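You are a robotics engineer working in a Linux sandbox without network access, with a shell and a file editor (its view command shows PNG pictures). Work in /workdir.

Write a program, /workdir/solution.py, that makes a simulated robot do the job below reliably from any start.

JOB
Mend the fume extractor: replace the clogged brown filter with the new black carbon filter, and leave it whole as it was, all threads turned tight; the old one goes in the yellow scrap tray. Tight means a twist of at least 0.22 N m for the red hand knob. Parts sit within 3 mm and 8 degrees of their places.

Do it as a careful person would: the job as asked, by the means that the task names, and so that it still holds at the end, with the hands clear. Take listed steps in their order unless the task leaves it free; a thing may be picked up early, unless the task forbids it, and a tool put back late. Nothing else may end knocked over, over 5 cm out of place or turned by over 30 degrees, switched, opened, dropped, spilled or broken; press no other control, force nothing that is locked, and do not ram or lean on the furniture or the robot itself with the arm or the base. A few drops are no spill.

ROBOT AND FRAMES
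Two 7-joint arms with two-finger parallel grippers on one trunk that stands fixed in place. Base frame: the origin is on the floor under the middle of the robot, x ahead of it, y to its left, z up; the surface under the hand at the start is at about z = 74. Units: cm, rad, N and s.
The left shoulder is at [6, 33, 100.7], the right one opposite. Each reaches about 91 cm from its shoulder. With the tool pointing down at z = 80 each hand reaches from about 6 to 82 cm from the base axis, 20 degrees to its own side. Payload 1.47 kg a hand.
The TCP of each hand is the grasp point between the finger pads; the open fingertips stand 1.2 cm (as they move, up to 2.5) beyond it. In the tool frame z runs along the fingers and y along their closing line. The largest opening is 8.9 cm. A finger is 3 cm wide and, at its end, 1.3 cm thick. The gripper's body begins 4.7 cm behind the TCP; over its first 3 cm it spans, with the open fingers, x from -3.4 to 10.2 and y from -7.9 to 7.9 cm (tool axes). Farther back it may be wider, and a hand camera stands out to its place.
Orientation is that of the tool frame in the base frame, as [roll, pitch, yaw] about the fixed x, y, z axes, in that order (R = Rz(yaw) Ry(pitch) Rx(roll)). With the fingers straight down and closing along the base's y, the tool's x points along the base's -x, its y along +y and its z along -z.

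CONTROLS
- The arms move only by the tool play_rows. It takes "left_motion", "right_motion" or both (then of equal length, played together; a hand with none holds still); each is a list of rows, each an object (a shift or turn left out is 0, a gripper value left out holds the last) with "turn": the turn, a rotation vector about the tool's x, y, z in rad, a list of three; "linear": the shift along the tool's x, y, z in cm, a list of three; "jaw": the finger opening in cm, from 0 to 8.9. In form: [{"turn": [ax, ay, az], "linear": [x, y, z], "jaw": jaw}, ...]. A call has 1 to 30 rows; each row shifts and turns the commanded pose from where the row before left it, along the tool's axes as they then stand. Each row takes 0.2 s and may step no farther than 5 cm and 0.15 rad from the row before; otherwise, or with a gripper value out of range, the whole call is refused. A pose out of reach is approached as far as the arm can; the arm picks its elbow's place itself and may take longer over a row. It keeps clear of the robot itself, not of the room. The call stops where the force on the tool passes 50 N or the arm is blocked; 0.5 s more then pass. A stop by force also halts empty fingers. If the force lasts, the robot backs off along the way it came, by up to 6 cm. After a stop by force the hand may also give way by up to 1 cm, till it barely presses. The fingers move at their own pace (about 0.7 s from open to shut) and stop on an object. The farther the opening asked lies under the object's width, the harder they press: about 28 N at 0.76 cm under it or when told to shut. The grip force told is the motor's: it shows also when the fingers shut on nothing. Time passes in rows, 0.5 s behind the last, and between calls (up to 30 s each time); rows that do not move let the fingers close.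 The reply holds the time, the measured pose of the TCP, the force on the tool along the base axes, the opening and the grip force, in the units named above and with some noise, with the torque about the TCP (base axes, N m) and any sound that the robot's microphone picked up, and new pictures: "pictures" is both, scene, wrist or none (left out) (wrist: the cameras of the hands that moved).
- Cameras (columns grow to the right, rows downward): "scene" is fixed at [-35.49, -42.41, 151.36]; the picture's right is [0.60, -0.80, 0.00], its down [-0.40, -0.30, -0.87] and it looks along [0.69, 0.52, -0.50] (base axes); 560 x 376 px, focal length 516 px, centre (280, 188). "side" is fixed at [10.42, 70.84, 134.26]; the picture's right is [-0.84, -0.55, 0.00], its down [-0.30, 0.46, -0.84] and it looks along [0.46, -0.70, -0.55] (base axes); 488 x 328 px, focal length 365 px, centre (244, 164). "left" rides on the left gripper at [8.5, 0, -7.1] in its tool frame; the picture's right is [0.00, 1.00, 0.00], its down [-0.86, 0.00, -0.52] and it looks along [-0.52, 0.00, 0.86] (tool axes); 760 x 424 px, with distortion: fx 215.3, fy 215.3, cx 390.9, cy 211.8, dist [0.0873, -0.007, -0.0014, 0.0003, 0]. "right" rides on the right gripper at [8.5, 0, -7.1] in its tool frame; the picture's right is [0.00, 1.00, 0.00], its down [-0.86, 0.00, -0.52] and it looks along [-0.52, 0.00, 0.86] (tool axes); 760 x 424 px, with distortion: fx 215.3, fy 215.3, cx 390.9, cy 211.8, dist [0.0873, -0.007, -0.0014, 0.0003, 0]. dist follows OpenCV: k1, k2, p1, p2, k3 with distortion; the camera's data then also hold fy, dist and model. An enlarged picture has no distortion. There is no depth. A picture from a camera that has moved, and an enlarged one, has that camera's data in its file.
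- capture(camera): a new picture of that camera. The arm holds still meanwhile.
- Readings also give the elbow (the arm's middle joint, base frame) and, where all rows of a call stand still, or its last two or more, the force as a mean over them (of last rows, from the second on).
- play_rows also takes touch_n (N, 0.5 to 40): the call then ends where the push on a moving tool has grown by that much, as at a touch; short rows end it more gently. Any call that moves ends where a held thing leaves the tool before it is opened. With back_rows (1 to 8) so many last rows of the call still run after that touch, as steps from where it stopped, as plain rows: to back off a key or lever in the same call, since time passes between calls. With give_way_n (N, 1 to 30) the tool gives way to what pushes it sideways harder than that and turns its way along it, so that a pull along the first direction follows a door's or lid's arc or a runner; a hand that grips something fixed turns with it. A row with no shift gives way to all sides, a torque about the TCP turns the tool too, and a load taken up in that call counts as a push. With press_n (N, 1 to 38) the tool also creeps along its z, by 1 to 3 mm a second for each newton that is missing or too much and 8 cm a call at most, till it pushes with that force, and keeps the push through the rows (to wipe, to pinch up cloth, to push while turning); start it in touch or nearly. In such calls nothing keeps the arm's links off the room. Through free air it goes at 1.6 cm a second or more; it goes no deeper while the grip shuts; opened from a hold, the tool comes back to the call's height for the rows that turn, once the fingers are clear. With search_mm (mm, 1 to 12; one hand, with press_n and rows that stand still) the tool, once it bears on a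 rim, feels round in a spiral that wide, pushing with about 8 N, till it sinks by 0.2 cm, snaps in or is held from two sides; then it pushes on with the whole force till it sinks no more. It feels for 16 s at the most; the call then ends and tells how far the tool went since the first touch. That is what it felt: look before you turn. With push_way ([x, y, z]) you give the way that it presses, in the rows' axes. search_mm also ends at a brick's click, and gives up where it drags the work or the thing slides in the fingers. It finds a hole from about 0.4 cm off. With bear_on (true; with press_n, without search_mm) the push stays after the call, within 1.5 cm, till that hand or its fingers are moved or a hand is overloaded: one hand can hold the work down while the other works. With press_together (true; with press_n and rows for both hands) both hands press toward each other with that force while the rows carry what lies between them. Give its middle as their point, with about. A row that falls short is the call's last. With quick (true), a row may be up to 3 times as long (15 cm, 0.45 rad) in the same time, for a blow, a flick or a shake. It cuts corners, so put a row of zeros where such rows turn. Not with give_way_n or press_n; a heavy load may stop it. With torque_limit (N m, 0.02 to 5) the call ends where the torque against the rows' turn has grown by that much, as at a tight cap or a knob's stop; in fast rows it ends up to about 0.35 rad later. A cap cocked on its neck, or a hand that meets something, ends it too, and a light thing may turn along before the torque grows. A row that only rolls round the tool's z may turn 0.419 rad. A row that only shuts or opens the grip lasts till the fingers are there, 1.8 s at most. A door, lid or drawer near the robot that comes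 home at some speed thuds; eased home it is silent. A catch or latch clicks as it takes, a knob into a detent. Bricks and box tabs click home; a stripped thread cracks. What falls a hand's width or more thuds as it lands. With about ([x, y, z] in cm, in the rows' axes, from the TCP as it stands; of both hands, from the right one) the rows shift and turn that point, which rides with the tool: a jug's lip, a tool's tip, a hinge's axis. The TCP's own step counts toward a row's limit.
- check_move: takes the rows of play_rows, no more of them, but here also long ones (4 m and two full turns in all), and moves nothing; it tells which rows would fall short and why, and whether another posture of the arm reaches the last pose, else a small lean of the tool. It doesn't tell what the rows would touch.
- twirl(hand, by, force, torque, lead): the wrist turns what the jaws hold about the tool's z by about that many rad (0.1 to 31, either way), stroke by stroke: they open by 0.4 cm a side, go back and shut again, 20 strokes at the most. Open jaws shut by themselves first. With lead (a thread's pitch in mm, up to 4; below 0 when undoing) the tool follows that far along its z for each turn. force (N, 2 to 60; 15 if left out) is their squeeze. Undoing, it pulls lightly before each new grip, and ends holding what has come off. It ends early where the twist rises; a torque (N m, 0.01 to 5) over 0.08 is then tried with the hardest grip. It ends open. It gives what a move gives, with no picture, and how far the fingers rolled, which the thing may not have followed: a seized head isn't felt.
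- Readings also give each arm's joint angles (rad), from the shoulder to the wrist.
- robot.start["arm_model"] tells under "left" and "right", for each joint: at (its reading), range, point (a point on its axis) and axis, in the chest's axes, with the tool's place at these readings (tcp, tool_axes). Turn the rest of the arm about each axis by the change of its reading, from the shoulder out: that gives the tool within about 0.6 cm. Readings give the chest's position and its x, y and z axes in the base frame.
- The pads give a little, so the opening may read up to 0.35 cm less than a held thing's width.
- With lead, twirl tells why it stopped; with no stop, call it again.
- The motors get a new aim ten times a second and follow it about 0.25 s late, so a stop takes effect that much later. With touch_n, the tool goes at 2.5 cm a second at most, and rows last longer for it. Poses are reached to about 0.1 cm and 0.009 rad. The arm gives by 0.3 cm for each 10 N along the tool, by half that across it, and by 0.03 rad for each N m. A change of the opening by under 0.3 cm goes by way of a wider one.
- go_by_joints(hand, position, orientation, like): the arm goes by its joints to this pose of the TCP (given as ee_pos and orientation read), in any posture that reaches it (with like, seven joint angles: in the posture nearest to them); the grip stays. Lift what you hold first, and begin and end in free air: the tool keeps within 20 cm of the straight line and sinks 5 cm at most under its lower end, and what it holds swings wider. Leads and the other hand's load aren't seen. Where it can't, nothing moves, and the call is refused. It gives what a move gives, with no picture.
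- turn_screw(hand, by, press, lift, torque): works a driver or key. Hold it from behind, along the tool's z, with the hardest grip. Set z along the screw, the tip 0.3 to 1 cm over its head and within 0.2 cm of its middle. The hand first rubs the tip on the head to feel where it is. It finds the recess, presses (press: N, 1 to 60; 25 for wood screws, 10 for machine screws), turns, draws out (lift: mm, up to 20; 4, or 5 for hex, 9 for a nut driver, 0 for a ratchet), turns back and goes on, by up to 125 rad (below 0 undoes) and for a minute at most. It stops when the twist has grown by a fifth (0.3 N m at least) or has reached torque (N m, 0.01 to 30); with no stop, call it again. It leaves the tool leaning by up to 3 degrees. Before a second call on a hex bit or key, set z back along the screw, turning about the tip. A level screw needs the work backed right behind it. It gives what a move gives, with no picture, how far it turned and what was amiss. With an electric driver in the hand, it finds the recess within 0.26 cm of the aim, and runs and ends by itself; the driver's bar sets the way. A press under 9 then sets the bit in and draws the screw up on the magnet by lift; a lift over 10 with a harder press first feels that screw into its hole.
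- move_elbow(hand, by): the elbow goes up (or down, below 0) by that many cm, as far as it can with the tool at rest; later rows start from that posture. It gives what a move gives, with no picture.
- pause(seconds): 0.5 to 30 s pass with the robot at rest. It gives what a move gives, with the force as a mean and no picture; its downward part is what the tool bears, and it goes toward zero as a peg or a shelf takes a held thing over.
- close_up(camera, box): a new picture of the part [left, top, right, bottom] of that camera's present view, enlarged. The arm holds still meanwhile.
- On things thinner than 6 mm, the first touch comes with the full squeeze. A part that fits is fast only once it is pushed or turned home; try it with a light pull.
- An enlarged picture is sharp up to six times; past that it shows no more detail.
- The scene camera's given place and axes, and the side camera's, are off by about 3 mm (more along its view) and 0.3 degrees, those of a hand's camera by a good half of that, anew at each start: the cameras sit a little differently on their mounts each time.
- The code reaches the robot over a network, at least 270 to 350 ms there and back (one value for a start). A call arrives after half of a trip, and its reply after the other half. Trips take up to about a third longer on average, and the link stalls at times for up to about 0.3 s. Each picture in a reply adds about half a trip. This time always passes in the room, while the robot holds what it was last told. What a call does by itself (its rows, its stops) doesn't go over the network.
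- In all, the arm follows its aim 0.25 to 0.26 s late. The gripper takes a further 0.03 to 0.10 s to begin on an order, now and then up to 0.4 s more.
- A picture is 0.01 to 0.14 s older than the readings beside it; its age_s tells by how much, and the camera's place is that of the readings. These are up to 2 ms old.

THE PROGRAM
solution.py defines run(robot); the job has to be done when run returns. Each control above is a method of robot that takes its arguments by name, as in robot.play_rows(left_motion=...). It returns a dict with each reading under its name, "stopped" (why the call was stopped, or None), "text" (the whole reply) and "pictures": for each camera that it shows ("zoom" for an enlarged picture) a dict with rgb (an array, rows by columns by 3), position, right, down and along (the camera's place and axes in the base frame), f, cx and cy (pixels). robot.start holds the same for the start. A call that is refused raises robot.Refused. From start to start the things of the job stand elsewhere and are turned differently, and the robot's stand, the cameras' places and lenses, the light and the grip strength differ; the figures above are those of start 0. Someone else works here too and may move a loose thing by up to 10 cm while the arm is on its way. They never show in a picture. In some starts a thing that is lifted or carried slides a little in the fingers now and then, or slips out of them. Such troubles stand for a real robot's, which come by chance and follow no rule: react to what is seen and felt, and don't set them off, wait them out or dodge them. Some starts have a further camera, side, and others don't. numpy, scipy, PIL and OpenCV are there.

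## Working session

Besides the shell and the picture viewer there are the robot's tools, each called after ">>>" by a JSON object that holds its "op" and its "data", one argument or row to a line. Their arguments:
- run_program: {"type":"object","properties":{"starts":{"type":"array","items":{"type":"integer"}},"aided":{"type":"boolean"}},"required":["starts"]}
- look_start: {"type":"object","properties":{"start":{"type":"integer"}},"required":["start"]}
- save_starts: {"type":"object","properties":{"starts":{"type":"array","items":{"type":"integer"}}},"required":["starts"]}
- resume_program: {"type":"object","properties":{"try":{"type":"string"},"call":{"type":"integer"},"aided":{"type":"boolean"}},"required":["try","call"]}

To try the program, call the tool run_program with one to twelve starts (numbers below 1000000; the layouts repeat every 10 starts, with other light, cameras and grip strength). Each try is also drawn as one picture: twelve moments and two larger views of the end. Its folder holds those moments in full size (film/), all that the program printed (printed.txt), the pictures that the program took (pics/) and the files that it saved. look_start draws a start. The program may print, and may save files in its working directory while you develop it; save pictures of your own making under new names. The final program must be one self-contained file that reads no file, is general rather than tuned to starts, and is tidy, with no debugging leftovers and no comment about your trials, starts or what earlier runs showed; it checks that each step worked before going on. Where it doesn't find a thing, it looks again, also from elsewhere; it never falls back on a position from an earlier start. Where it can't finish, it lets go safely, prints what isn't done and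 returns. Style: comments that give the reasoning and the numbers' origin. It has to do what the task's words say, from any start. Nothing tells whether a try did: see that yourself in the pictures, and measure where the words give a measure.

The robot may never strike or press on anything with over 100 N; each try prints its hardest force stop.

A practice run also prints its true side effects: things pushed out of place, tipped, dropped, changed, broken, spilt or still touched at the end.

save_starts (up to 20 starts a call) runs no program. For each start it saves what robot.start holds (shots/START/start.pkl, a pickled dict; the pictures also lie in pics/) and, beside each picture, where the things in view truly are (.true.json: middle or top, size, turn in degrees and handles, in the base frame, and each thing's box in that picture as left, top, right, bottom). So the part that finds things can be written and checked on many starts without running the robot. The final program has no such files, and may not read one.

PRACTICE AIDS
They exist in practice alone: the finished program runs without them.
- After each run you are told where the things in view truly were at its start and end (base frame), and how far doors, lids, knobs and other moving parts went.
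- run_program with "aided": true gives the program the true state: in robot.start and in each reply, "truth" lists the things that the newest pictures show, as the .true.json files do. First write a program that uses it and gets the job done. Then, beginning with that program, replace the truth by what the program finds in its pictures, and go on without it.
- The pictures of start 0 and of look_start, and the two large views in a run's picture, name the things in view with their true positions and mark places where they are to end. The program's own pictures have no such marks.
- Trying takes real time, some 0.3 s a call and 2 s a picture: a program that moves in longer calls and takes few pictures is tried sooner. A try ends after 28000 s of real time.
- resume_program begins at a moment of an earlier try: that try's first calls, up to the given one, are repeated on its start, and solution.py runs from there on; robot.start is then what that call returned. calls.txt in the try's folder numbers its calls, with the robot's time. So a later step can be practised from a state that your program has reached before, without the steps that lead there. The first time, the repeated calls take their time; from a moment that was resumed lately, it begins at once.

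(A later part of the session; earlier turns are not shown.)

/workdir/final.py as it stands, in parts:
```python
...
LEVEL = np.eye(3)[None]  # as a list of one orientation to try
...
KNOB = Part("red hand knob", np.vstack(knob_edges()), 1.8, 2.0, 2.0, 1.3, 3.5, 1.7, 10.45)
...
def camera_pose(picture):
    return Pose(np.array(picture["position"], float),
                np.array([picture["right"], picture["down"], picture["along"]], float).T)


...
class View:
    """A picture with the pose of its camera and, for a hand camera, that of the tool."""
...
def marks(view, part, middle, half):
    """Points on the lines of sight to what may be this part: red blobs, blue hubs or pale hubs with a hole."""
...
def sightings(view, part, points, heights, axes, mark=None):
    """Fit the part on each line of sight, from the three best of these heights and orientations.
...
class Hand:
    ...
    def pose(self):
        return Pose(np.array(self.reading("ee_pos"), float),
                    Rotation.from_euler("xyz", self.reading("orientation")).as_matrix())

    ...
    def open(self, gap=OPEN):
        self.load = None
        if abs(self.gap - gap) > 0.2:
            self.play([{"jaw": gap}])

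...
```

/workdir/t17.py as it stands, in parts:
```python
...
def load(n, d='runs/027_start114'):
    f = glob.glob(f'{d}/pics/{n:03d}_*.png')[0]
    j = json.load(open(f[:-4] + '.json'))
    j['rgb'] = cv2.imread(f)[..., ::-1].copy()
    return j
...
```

>>> {"op": "run_program", "data": {
  "starts": [136,137,138,139,140,141,142,143,144,145,146,147]
}}

```text
start 136: the program ran to its end; ended at 657 s after 215 calls; force stops 0; side effects: none; picture: runs/036_start136/film.png
truly, at the start (base frame, cm): black carbon filter middle [42.8, -2.3, 75.3], turned 72.0 degrees; wire guard middle [55.5, 6.0, 83.0], turned -90.0 degrees; red hand knob middle [55.5, 6.0, 85.5], turned -90.0 degrees; clogged brown filter middle [55.5, 6.0, 81.9], turned -90.0 degrees; fume scrap top [41.5, 22.5, 74.4], turned -90.0 degrees; yellow scrap tray middle [41.5, 22.5, 75.5], turned -90.0 degrees; brown probe block middle [34.7, -25.5, 75.2], turned -84.0 degrees; brown probe block middle [34.7, -30.3, 75.2], turned -90.0 degrees; white end stop middle [53.0, -28.0, 75.6], turned -90.0 degrees
truly, at the end (base frame, cm): black carbon filter middle [55.6, 6.0, 81.9], turned 74.0 degrees; wire guard middle [55.5, 5.9, 83.0], turned -90.0 degrees; red hand knob middle [55.5, 6.0, 85.4], turned 40.0 degrees; clogged brown filter middle [41.8, 22.7, 75.7], turned -93.0 degrees; fume scrap top [41.5, 22.5, 74.4], turned -90.0 degrees; yellow scrap tray middle [41.5, 22.5, 75.5], turned -90.0 degrees; brown probe block middle [34.7, -44.7, 75.2], turned -89.0 degrees; brown probe block middle [34.7, -49.5, 75.2], turned -92.0 degrees; brown probe block middle [34.7, -39.9, 75.2], turned -96.0 degrees; brown probe block middle [34.7, -35.1, 75.2], turned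 -83.0 degrees; brown probe block middle [34.7, -30.3, 75.2], turned -90.0 degrees; clear press plate middle [43.5, -35.0, 75.6], turned -90.0 degrees; sample strip middle [43.5, -56.5, 75.5], turned -90.0 degrees; leaflet middle [78.2, 5.1, 87.3], turned -89.0 degrees; brown probe block middle [34.7, -25.5, 75.2], turned -84.0 degrees
Done: the black filter is in, the knob is tight and the brown filter lies in the tray.

start 137: the program ran to its end; ended at 675 s after 216 calls; force stops 0; side effects: none; picture: runs/036_start137/film.png
truly, at the start (base frame, cm): black carbon filter middle [45.7, -9.6, 75.3], turned 133.0 degrees; wire guard middle [60.5, -4.0, 83.0], turned -90.0 degrees; red hand knob middle [60.5, -4.0, 85.5], turned -90.0 degrees; clogged brown filter middle [60.5, -4.0, 81.9], turned -90.0 degrees; fume scrap top [46.5, 12.5, 74.4], turned -90.0 degrees; brown probe block middle [39.7, -35.5, 75.2], turned -84.0 degrees; yellow scrap tray middle [46.5, 12.5, 75.5], turned -90.0 degrees; brown probe block middle [39.7, -40.3, 75.2], turned -90.0 degrees; white end stop middle [58.0, -38.0, 75.6], turned -90.0 degrees; clear press plate middle [48.5, -45.0, 75.6], turned -90.0 degrees; brown probe block middle [39.7, -45.1, 75.2], turned -83.0 degrees; white end stop middle [66.2, -39.0, 75.6], turned 90.0 degrees
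truly, at the end (base frame, cm): black carbon filter middle [60.5, -4.0, 81.9], turned 130.0 degrees; wire guard middle [60.5, -4.0, 83.0], turned -90.0 degrees; red hand knob middle [60.5, -4.0, 85.4], turned -138.0 degrees; clogged brown filter middle [46.5, 12.7, 75.7], turned -87.0 degrees; fume scrap top [46.5, 12.5, 74.4], turned -90.0 degrees; yellow scrap tray middle [46.5, 12.5, 75.5], turned -90.0 degrees; brown probe block middle [39.7, -35.5, 75.2], turned -84.0 degrees; leaflet middle [87.3, -5.1, 87.3], turned -78.0 degrees
Done: the black filter is in, the knob is tight and the brown filter lies in the tray.

start 138: the program ran to its end; ended at 643 s after 204 calls; force stops 0; side effects: none; picture: runs/036_start138/film.png
truly, at the start (base frame, cm): black carbon filter middle [43.0, -20.6, 75.3], turned 82.0 degrees; wire guard middle [60.5, -9.0, 83.0], turned -90.0 degrees; red hand knob middle [60.5, -9.0, 85.5], turned -90.0 degrees; clogged brown filter middle [60.5, -9.0, 81.9], turned -90.0 degrees; fume scrap top [46.5, 7.5, 74.4], turned -90.0 degrees; yellow scrap tray middle [46.5, 7.5, 75.5], turned -90.0 degrees; brown probe block middle [39.7, -40.5, 75.2], turned -84.0 degrees; brown probe block middle [39.7, -45.3, 75.2], turned -90.0 degrees; white end stop middle [58.0, -43.0, 75.6], turned -90.0 degrees; clear press plate middle [48.5, -50.0, 75.6], turned -90.0 degrees; brown probe block middle [39.7, -50.1, 75.2], turned -83.0 degrees
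truly, at the end (base frame, cm): black carbon filter middle [60.6, -9.0, 81.9], turned 81.0 degrees; wire guard middle [60.5, -8.9, 83.0], turned -90.0 degrees; red hand knob middle [60.5, -9.0, 85.4], turned -152.0 degrees; clogged brown filter middle [46.4, 7.5, 75.7], turned -87.0 degrees; fume scrap top [46.5, 7.5, 74.4], turned -90.0 degrees; yellow scrap tray middle [46.5, 7.5, 75.5], turned -90.0 degrees; leaflet middle [79.8, -17.8, 87.3], turned -89.0 degrees; brown probe block middle [39.7, -40.5, 75.2], turned -84.0 degrees
Done: the black filter is in, the knob is tight and the brown filter lies in the tray.

start 139: the program ran to its end; ended at 670 s after 206 calls; force stops 0; side effects: none; picture: runs/036_start139/film.png
truly, at the start (base frame, cm): black carbon filter middle [51.6, -22.7, 75.3], turned 94.0 degrees; wire guard middle [60.5, -4.0, 83.0], turned -90.0 degrees; red hand knob middle [60.5, -4.0, 85.5], turned -90.0 degrees; clogged brown filter middle [60.5, -4.0, 81.9], turned -90.0 degrees; fume scrap top [46.5, 12.5, 74.4], turned -90.0 degrees; yellow scrap tray middle [46.5, 12.5, 75.5], turned -90.0 degrees; brown probe block middle [39.7, -35.5, 75.2], turned -84.0 degrees; brown probe block middle [39.7, -40.3, 75.2], turned -90.0 degrees; brown probe block middle [39.7, -45.1, 75.2], turned -83.0 degrees
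truly, at the end (base frame, cm): black carbon filter middle [60.6, -4.0, 81.9], turned 92.0 degrees; wire guard middle [60.5, -3.9, 83.0], turned -90.0 degrees; red hand knob middle [60.5, -4.0, 85.4], turned -140.0 degrees; clogged brown filter middle [46.6, 12.6, 75.7], turned -88.0 degrees; fume scrap top [46.5, 12.5, 74.4], turned -90.0 degrees; yellow scrap tray middle [46.5, 12.5, 75.5], turned -90.0 degrees; leaflet middle [83.6, -10.2, 87.3], turned -108.0 degrees; brown probe block middle [39.7, -35.5, 75.2], turned -84.0 degrees
Done: the black filter is in, the knob is tight and the brown filter lies in the tray.

start 140: the program ran to its end; ended at 667 s after 205 calls; force stops 0; side effects: none; picture: runs/036_start140/film.png
truly, at the start (base frame, cm): black carbon filter middle [47.7, -1.8, 75.3], turned 130.0 degrees; wire guard middle [60.5, 11.0, 83.0], turned -90.0 degrees; red hand knob middle [60.5, 11.0, 85.5], turned -90.0 degrees; clogged brown filter middle [60.5, 11.0, 81.9], turned -90.0 degrees; fume scrap top [46.5, 27.5, 74.4], turned -90.0 degrees; brown probe block middle [39.7, -20.5, 75.2], turned -84.0 degrees; yellow scrap tray middle [46.5, 27.5, 75.5], turned -90.0 degrees; brown probe block middle [39.7, -25.3, 75.2], turned -90.0 degrees; white end stop middle [58.0, -23.0, 75.6], turned -90.0 degrees; clear press plate middle [48.5, -30.0, 75.6], turned -90.0 degrees; brown probe block middle [39.7, -30.1, 75.2], turned -83.0 degrees; white end stop middle [66.2, -24.0, 75.6], turned 90.0 degrees; brown probe block middle [39.7, -34.9, 75.2], turned -96.0 degrees; brown probe block middle [39.7, -39.7, 75.2], turned -88.0 degrees
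truly, at the end (base frame, cm): black carbon filter middle [60.6, 11.0, 81.9], turned 132.0 degrees; wire guard middle [60.5, 10.9, 83.0], turned -90.0 degrees; red hand knob middle [60.5, 11.0, 85.4], turned 41.0 degrees; clogged brown filter middle [46.7, 27.6, 75.7], turned -93.0 degrees; fume scrap top [46.5, 27.5, 74.4], turned -90.0 degrees; yellow scrap tray middle [46.5, 27.5, 75.5], turned -90.0 degrees; brown probe block middle [39.7, -44.5, 75.2], turned -92.0 degrees; brown probe block middle [39.7, -39.7, 75.2], turned -88.0 degrees; brown probe block middle [39.7, -34.9, 75.2], turned -96.0 degrees; leaflet middle [82.0, 10.9, 87.3], turned -102.0 degrees; brown probe block middle [39.7, -30.1, 75.2], turned -83.0 degrees; sample strip middle [48.5, -51.5, 75.5], turned -90.0 degrees; brown probe block middle [39.7, -25.3, 75.2], turned -90.0 degrees; brown probe block middle [39.7, -20.5, 75.2], turned -84.0 degrees; clear press plate middle [48.5, -30.0, 75.6], turned -90.0 degrees
Done: the black filter is in, the knob is tight and the brown filter lies in the tray.

start 141: the program ran to its end; ended at 676 s after 211 calls; force stops 0; side effects: none; picture: runs/036_start141/film.png
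truly, at the start (base frame, cm): black carbon filter middle [42.2, -21.1, 75.3], turned 21.0 degrees; wire guard middle [55.5, -4.0, 83.0], turned -90.0 degrees; red hand knob middle [55.5, -4.0, 85.5], turned -90.0 degrees; clogged brown filter middle [55.5, -4.0, 81.9], turned -90.0 degrees; fume scrap top [41.5, 12.5, 74.4], turned -90.0 degrees; brown probe block middle [34.7, -35.5, 75.2], turned -84.0 degrees; white end stop middle [53.0, -38.0, 75.6], turned -90.0 degrees; brown probe block middle [34.7, -40.3, 75.2], turned -90.0 degrees; clear press plate middle [43.5, -45.0, 75.6], turned -90.0 degrees; white end stop middle [61.2, -39.0, 75.6], turned 90.0 degrees; brown probe block middle [34.7, -45.1, 75.2], turned -83.0 degrees; yellow scrap tray middle [41.5, 12.5, 75.5], turned -90.0 degrees; leaflet middle [79.0, -10.9, 87.3], turned -96.0 degrees; brown probe block middle [34.7, -49.9, 75.2], turned -96.0 degrees
truly, at the end (base frame, cm): black carbon filter middle [55.6, -3.9, 81.9], turned 5.0 degrees; wire guard middle [55.6, -4.0, 83.0], turned -90.0 degrees; red hand knob middle [55.5, -4.0, 85.4], turned -149.0 degrees; clogged brown filter middle [41.5, 12.6, 75.7], turned -87.0 degrees; fume scrap top [41.5, 12.5, 74.4], turned -90.0 degrees; yellow scrap tray middle [41.5, 12.5, 75.5], turned -90.0 degrees; leaflet middle [79.0, -10.9, 87.3], turned -96.0 degrees; brown probe block middle [34.7, -35.5, 75.2], turned -84.0 degrees
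Done: the black filter is in, the knob is tight and the brown filter lies in the tray.

start 142: the program ran to its end; ended at 689 s after 214 calls; force stops 0; side effects: none; picture: runs/036_start142/film.png
truly, at the start (base frame, cm): black carbon filter middle [43.8, -11.2, 75.3], turned 147.0 degrees; wire guard middle [60.5, 6.0, 83.0], turned -90.0 degrees; red hand knob middle [60.5, 6.0, 85.5], turned -90.0 degrees; clogged brown filter middle [60.5, 6.0, 81.9], turned -90.0 degrees; fume scrap top [46.5, 22.5, 74.4], turned -90.0 degrees; brown probe block middle [39.7, -25.5, 75.2], turned -84.0 degrees; brown probe block middle [39.7, -30.3, 75.2], turned -90.0 degrees; yellow scrap tray middle [46.5, 22.5, 75.5], turned -90.0 degrees; brown probe block middle [39.7, -35.1, 75.2], turned -83.0 degrees; white end stop middle [58.0, -28.0, 75.6], turned -90.0 degrees; clear press plate middle [48.5, -35.0, 75.6], turned -90.0 degrees
truly, at the end (base frame, cm): black carbon filter middle [60.5, 6.0, 81.9], turned 154.0 degrees; wire guard middle [60.5, 6.0, 83.0], turned -90.0 degrees; red hand knob middle [60.5, 6.0, 85.4], turned 26.0 degrees; clogged brown filter middle [46.6, 22.6, 75.7], turned -92.0 degrees; fume scrap top [46.5, 22.5, 74.4], turned -90.0 degrees; yellow scrap tray middle [46.5, 22.5, 75.5], turned -90.0 degrees; brown probe block middle [39.7, -44.7, 75.2], turned -89.0 degrees; brown probe block middle [39.7, -49.5, 75.2], turned -92.0 degrees; brown probe block middle [39.7, -39.9, 75.2], turned -96.0 degrees; brown probe block middle [39.7, -35.1, 75.2], turned -83.0 degrees; brown probe block middle [39.7, -30.3, 75.2], turned -90.0 degrees; clear press plate middle [48.5, -35.0, 75.6], turned -90.0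 degrees; sample strip middle [48.5, -56.5, 75.5], turned -90.0 degrees; brown probe block middle [39.7, -25.5, 75.2], turned -84.0 degrees; leaflet middle [85.6, 4.2, 87.3], turned -81.0 degrees
Done: the black filter is in, the knob is tight and the brown filter lies in the tray.

start 143: the program ran to its end; ended at 689 s after 215 calls; force stops 0; side effects: none; picture: runs/036_start143/film.png
truly, at the start (base frame, cm): black carbon filter middle [46.8, -7.8, 75.3], turned -49.0 degrees; wire guard middle [55.5, 6.0, 83.0], turned -90.0 degrees; red hand knob middle [55.5, 6.0, 85.5], turned -90.0 degrees; clogged brown filter middle [55.5, 6.0, 81.9], turned -90.0 degrees; fume scrap top [41.5, 22.5, 74.4], turned -90.0 degrees; yellow scrap tray middle [41.5, 22.5, 75.5], turned -90.0 degrees; brown probe block middle [34.7, -25.5, 75.2], turned -84.0 degrees; brown probe block middle [34.7, -30.3, 75.2], turned -90.0 degrees; white end stop middle [53.0, -28.0, 75.6], turned -90.0 degrees
truly, at the end (base frame, cm): black carbon filter middle [55.5, 5.9, 81.9], turned -48.0 degrees; wire guard middle [55.6, 5.9, 83.0], turned -90.0 degrees; red hand knob middle [55.5, 6.0, 85.4], turned 23.0 degrees; clogged brown filter middle [41.7, 22.6, 75.7], turned -93.0 degrees; fume scrap top [41.5, 22.5, 74.4], turned -90.0 degrees; yellow scrap tray middle [41.5, 22.5, 75.5], turned -90.0 degrees; brown probe block middle [34.7, -44.7, 75.2], turned -89.0 degrees; brown probe block middle [34.7, -49.5, 75.2], turned -92.0 degrees; brown probe block middle [34.7, -39.9, 75.2], turned -96.0 degrees; brown probe block middle [34.7, -35.1, 75.2], turned -83.0 degrees; leaflet middle [76.1, 8.0, 87.3], turned -84.0 degrees; brown probe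 block middle [34.7, -30.3, 75.2], turned -90.0 degrees; clear press plate middle [43.5, -35.0, 75.6], turned -90.0 degrees; sample strip middle [43.5, -56.5, 75.5], turned -90.0 degrees; brown probe block middle [34.7, -25.5, 75.2], turned -84.0 degrees
Done: the black filter is in, the knob is tight and the brown filter lies in the tray.

start 144: the program ran to its end; ended at 682 s after 218 calls; force stops 0; side effects: none; picture: runs/036_start144/film.png
truly, at the start (base frame, cm): black carbon filter middle [55.6, -19.8, 75.3], turned 151.0 degrees; wire guard middle [65.5, -4.0, 83.0], turned -90.0 degrees; red hand knob middle [65.5, -4.0, 85.5], turned -90.0 degrees; clogged brown filter middle [65.5, -4.0, 81.9], turned -90.0 degrees; fume scrap top [51.5, 12.5, 74.4], turned -90.0 degrees; yellow scrap tray middle [51.5, 12.5, 75.5], turned -90.0 degrees; brown probe block middle [44.7, -35.5, 75.2], turned -84.0 degrees; brown probe block middle [44.7, -40.3, 75.2], turned -90.0 degrees
truly, at the end (base frame, cm): black carbon filter middle [65.6, -4.0, 81.9], turned 148.0 degrees; wire guard middle [65.5, -3.9, 83.0], turned -90.0 degrees; red hand knob middle [65.5, -4.0, 85.4], turned -143.0 degrees; clogged brown filter middle [51.7, 12.7, 75.7], turned -87.0 degrees; fume scrap top [51.5, 12.5, 74.4], turned -90.0 degrees; yellow scrap tray middle [51.5, 12.5, 75.5], turned -90.0 degrees; leaflet middle [86.6, -7.7, 87.3], turned -101.0 degrees; brown probe block middle [44.7, -35.5, 75.2], turned -84.0 degrees
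Done: the black filter is in, the knob is tight and the brown filter lies in the tray.

start 145: the program ran to its end; ended at 676 s after 209 calls; force stops 0; side effects: none; picture: runs/036_start145/film.png
truly, at the start (base frame, cm): black carbon filter middle [52.7, 1.2, 75.3], turned 111.0 degrees; wire guard middle [65.5, 11.0, 83.0], turned -90.0 degrees; red hand knob middle [65.5, 11.0, 85.5], turned -90.0 degrees; clogged brown filter middle [65.5, 11.0, 81.9], turned -90.0 degrees; fume scrap top [51.5, 27.5, 74.4], turned -90.0 degrees; brown probe block middle [44.7, -20.5, 75.2], turned -84.0 degrees; yellow scrap tray middle [51.5, 27.5, 75.5], turned -90.0 degrees; brown probe block middle [44.7, -25.3, 75.2], turned -90.0 degrees; brown probe block middle [44.7, -30.1, 75.2], turned -83.0 degrees; clear press plate middle [53.5, -30.0, 75.6], turned -90.0 degrees; white end stop middle [63.0, -23.0, 75.6], turned -90.0 degrees; brown probe block middle [44.7, -34.9, 75.2], turned -96.0 degrees
truly, at the end (base frame, cm): black carbon filter middle [65.6, 11.0, 81.9], turned 112.0 degrees; wire guard middle [65.5, 11.0, 83.0], turned -90.0 degrees; red hand knob middle [65.5, 11.0, 85.4], turned 57.0 degrees; clogged brown filter middle [51.6, 27.8, 75.7], turned -93.0 degrees; fume scrap top [51.5, 27.5, 74.4], turned -90.0 degrees; yellow scrap tray middle [51.5, 27.5, 75.5], turned -90.0 degrees; leaflet middle [85.2, 5.3, 87.3], turned -96.0 degrees; brown probe block middle [44.7, -44.5, 75.2], turned -92.0 degrees; brown probe block middle [44.7, -39.7, 75.2], turned -89.0 degrees; brown probe block middle [44.7, -34.9, 75.2], turned -96.0 degrees; brown probe block middle [44.7, -30.1, 75.2], turned -83.0 degrees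; brown probe block middle [44.7, -20.5, 75.2], turned -84.0 degrees; sample strip middle [53.5, -51.5, 75.5], turned -90.0 degrees; brown probe block middle [44.7, -25.3, 75.2], turned -90.0 degrees
Done: the black filter is in, the knob is tight and the brown filter lies in the tray.

start 146: the program ran to its end; ended at 669 s after 224 calls; force stops 0; side effects: none; picture: runs/036_start146/film.png
truly, at the start (base frame, cm): black carbon filter middle [42.8, -2.3, 75.3], turned 72.0 degrees; wire guard middle [55.5, 6.0, 83.0], turned -90.0 degrees; red hand knob middle [55.5, 6.0, 85.5], turned -90.0 degrees; clogged brown filter middle [55.5, 6.0, 81.9], turned -90.0 degrees; fume scrap top [41.5, 22.5, 74.4], turned -90.0 degrees; brown probe block middle [34.7, -25.5, 75.2], turned -84.0 degrees; yellow scrap tray middle [41.5, 22.5, 75.5], turned -90.0 degrees; brown probe block middle [34.7, -30.3, 75.2], turned -90.0 degrees; white end stop middle [53.0, -28.0, 75.6], turned -90.0 degrees; brown probe block middle [34.7, -35.1, 75.2], turned -83.0 degrees; clear press plate middle [43.5, -35.0, 75.6], turned -90.0 degrees
truly, at the end (base frame, cm): black carbon filter middle [55.5, 5.9, 81.9], turned 74.0 degrees; wire guard middle [55.4, 5.9, 83.0], turned -90.0 degrees; red hand knob middle [55.5, 6.0, 85.4], turned 46.0 degrees; clogged brown filter middle [41.6, 22.6, 75.7], turned -93.0 degrees; fume scrap top [41.5, 22.5, 74.4], turned -90.0 degrees; yellow scrap tray middle [41.5, 22.5, 75.5], turned -90.0 degrees; brown probe block middle [34.7, -44.7, 75.2], turned -89.0 degrees; brown probe block middle [34.7, -49.5, 75.2], turned -92.0 degrees; brown probe block middle [34.7, -39.9, 75.2], turned -96.0 degrees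; brown probe block middle [34.7, -35.1, 75.2], turned -83.0 degrees; brown probe block middle [34.7, -30.3, 75.2], turned -90.0 degrees; clear press plate middle [43.5, -35.0, 75.6], turned -90.0 degrees; sample strip middle [43.5, -56.5, 75.5], turned -90.0 degrees; leaflet middle [78.2, 5.1, 87.3], turned -89.0 degrees; brown probe block middle [34.7, -25.5, 75.2], turned -84.0 degrees
Done: the black filter is in, the knob is tight and the brown filter lies in the tray.

start 147: the program ran to its end; ended at 728 s after 246 calls; force stops 0; side effects: none; picture: runs/036_start147/film.png
truly, at the start (base frame, cm): black carbon filter middle [45.7, -9.6, 75.3], turned 133.0 degrees; wire guard middle [60.5, -4.0, 83.0], turned -90.0 degrees; red hand knob middle [60.5, -4.0, 85.5], turned -90.0 degrees; clogged brown filter middle [60.5, -4.0, 81.9], turned -90.0 degrees; fume scrap top [46.5, 12.5, 74.4], turned -90.0 degrees; yellow scrap tray middle [46.5, 12.5, 75.5], turned -90.0 degrees; brown probe block middle [39.7, -35.5, 75.2], turned -84.0 degrees; brown probe block middle [39.7, -40.3, 75.2], turned -90.0 degrees; white end stop middle [58.0, -38.0, 75.6], turned -90.0 degrees; brown probe block middle [39.7, -45.1, 75.2], turned -83.0 degrees; clear press plate middle [48.5, -45.0, 75.6], turned -90.0 degrees; brown probe block middle [39.7, -49.9, 75.2], turned -96.0 degrees; white end stop middle [66.2, -39.0, 75.6], turned 90.0 degrees
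truly, at the end (base frame, cm): black carbon filter middle [60.6, -4.0, 81.9], turned 128.0 degrees; wire guard middle [60.5, -3.9, 83.0], turned -90.0 degrees; red hand knob middle [60.5, -4.0, 85.4], turned 130.0 degrees; clogged brown filter middle [46.4, 12.6, 75.7], turned -76.0 degrees; fume scrap top [46.5, 12.5, 74.4], turned -90.0 degrees; yellow scrap tray middle [46.5, 12.5, 75.5], turned -90.0 degrees; brown probe block middle [39.7, -35.5, 75.2], turned -84.0 degrees; leaflet middle [87.3, -5.1, 87.3], turned -78.0 degrees
Trying again: the brown filter slipped out of the fingers.
Done: the black filter is in, the knob is tight and the brown filter lies in the tray.
```

```bash
cd /workdir && cat > t18.py <<'EOF'
import json, glob, cv2, numpy as np
from final import *
E = {136: (55.5, 6, 40), 137: (60.5, -4, -138), 138: (60.5, -9, -152), 139: (60.5, -4, -140), 140: (60.5, 11, 41), 141: (55.5, -4, -149),
     142: (60.5, 6, 26), 143: (55.5, 6, 23), 144: (65.5, -4, -143), 145: (65.5, 11, 57), 146: (55.5, 6, 46), 147: (60.5, -4, 130)}
for s, (x, y, end) in E.items():
    d = f'runs/036_start{s}'
    calls = [l.split()[3] for l in open(d + '/calls.txt')]
    tw = [i for i, c in enumerate(calls) if c == 'twirl' and i > 120]
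    after = sum(c == 'close_up' for c in calls[tw[0]:])
    zs = sorted(glob.glob(d + '/pics/*_zoom.png'))
    out = []
    for f in (zs[-after - 1], zs[-1]):
        j = json.load(open(f[:-4] + '.json')); j['rgb'] = cv2.imread(f)[..., ::-1].copy()
        v = View(j, camera_pose(j))
        fit = sightings(v, KNOB, marks(v, KNOB, np.array([x, y, 86.]), 3), 86 + np.arange(-1, 1.6, .5), LEVEL)[0]
        out.append((np.degrees(fit.pose.spin), fit.pose.p[2], fit.quality))
    print(s, 'set on: spin %.0f z %.2f q %.2f' % out[0], '| end: spin %.0f z %.2f q %.2f' % out[1], '| turned (mod 60) %.0f' % ((out[0][0] - out[1][0] - 20) % 60 + 20), 'true end', end, 'twirls', len(tw))
EOF
python3 t18.py; cmp solution.py runs/036_start147/solution.py && echo same
```

```text
136 set on: spin -27 z 85.25 q 0.91 | end: spin -20 z 84.65 q 0.93 | turned (mod 60) 53 true end 40 twirls 3
137 set on: spin 29 z 84.85 q 0.96 | end: spin -18 z 84.25 q 0.99 | turned (mod 60) 47 true end -138 twirls 3
138 set on: spin 28 z 84.87 q 0.94 | end: spin 27 z 84.25 q 0.96 | turned (mod 60) 60 true end -152 twirls 3
139 set on: spin 28 z 84.87 q 0.96 | end: spin -20 z 84.31 q 0.99 | turned (mod 60) 48 true end -140 twirls 3
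140 set on: spin -28 z 85.49 q 0.94 | end: spin -18 z 84.93 q 0.97 | turned (mod 60) 50 true end 41 twirls 3
141 set on: spin 28 z 85.17 q 0.93 | end: spin -29 z 84.58 q 0.97 | turned (mod 60) 57 true end -149 twirls 3
142 set on: spin 16 z 84.78 q 0.99 | end: spin 26 z 84.20 q 0.93 | turned (mod 60) 50 true end 26 twirls 3
143 set on: spin 17 z 85.09 q 0.99 | end: spin 23 z 84.44 q 0.96 | turned (mod 60) 53 true end 23 twirls 3
144 set on: spin 27 z 85.08 q 0.96 | end: spin -23 z 84.49 q 0.97 | turned (mod 60) 50 true end -143 twirls 3
145 set on: spin -14 z 84.71 q 0.99 | end: spin -3 z 84.16 q 0.99 | turned (mod 60) 49 true end 57 twirls 3
146 set on: spin -28 z 84.92 q 0.94 | end: spin -14 z 84.32 q 0.94 | turned (mod 60) 46 true end 46 twirls 3
147 set on: spin -2 z 85.07 q 0.97 | end: spin 11 z 84.49 q 1.00 | turned (mod 60) 47 true end 130 twirls 3
same
```

View /workdir/runs/036_start147/film.png

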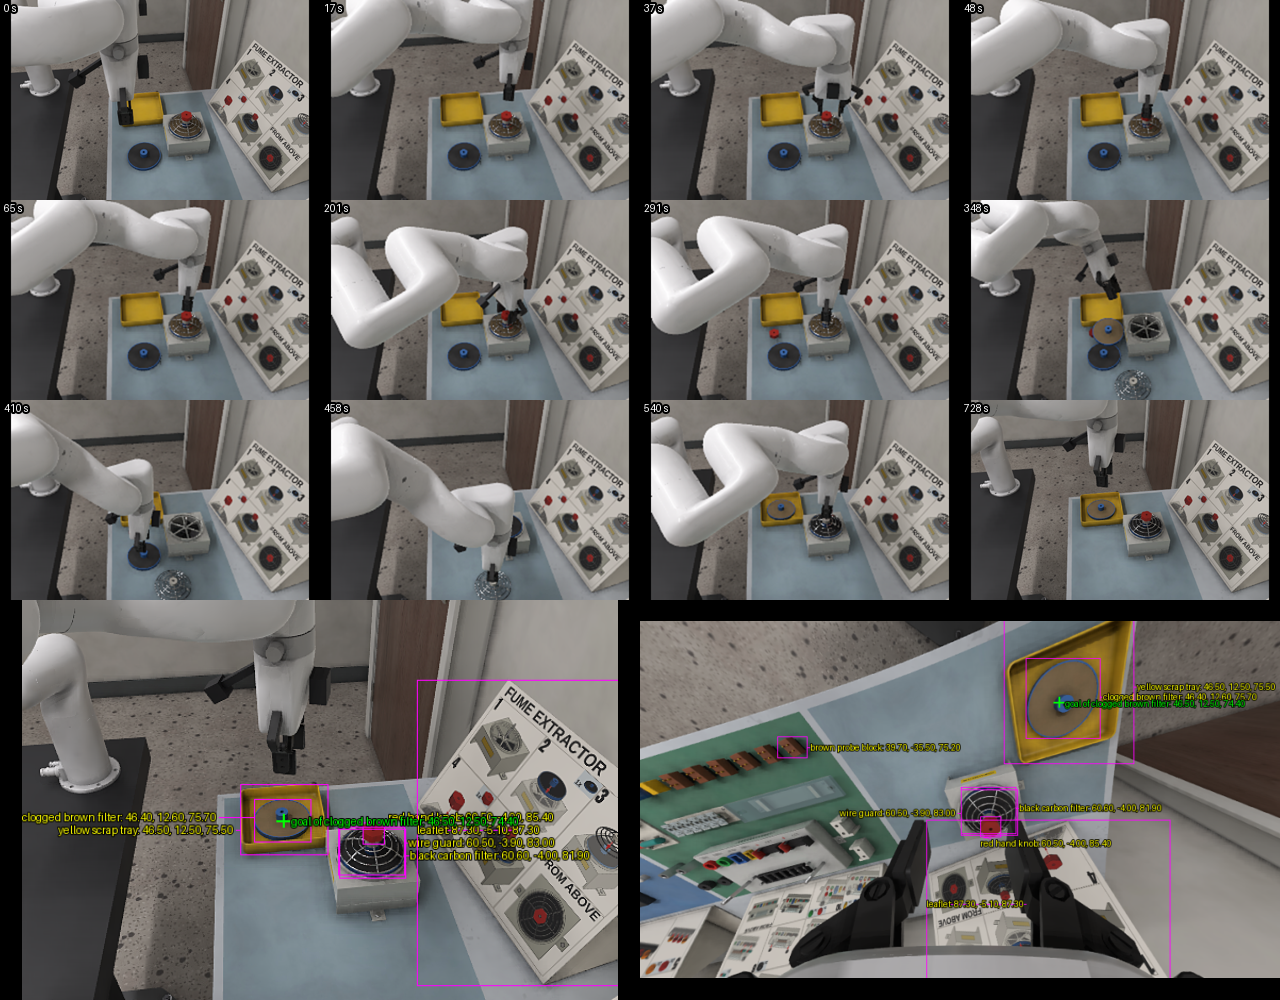

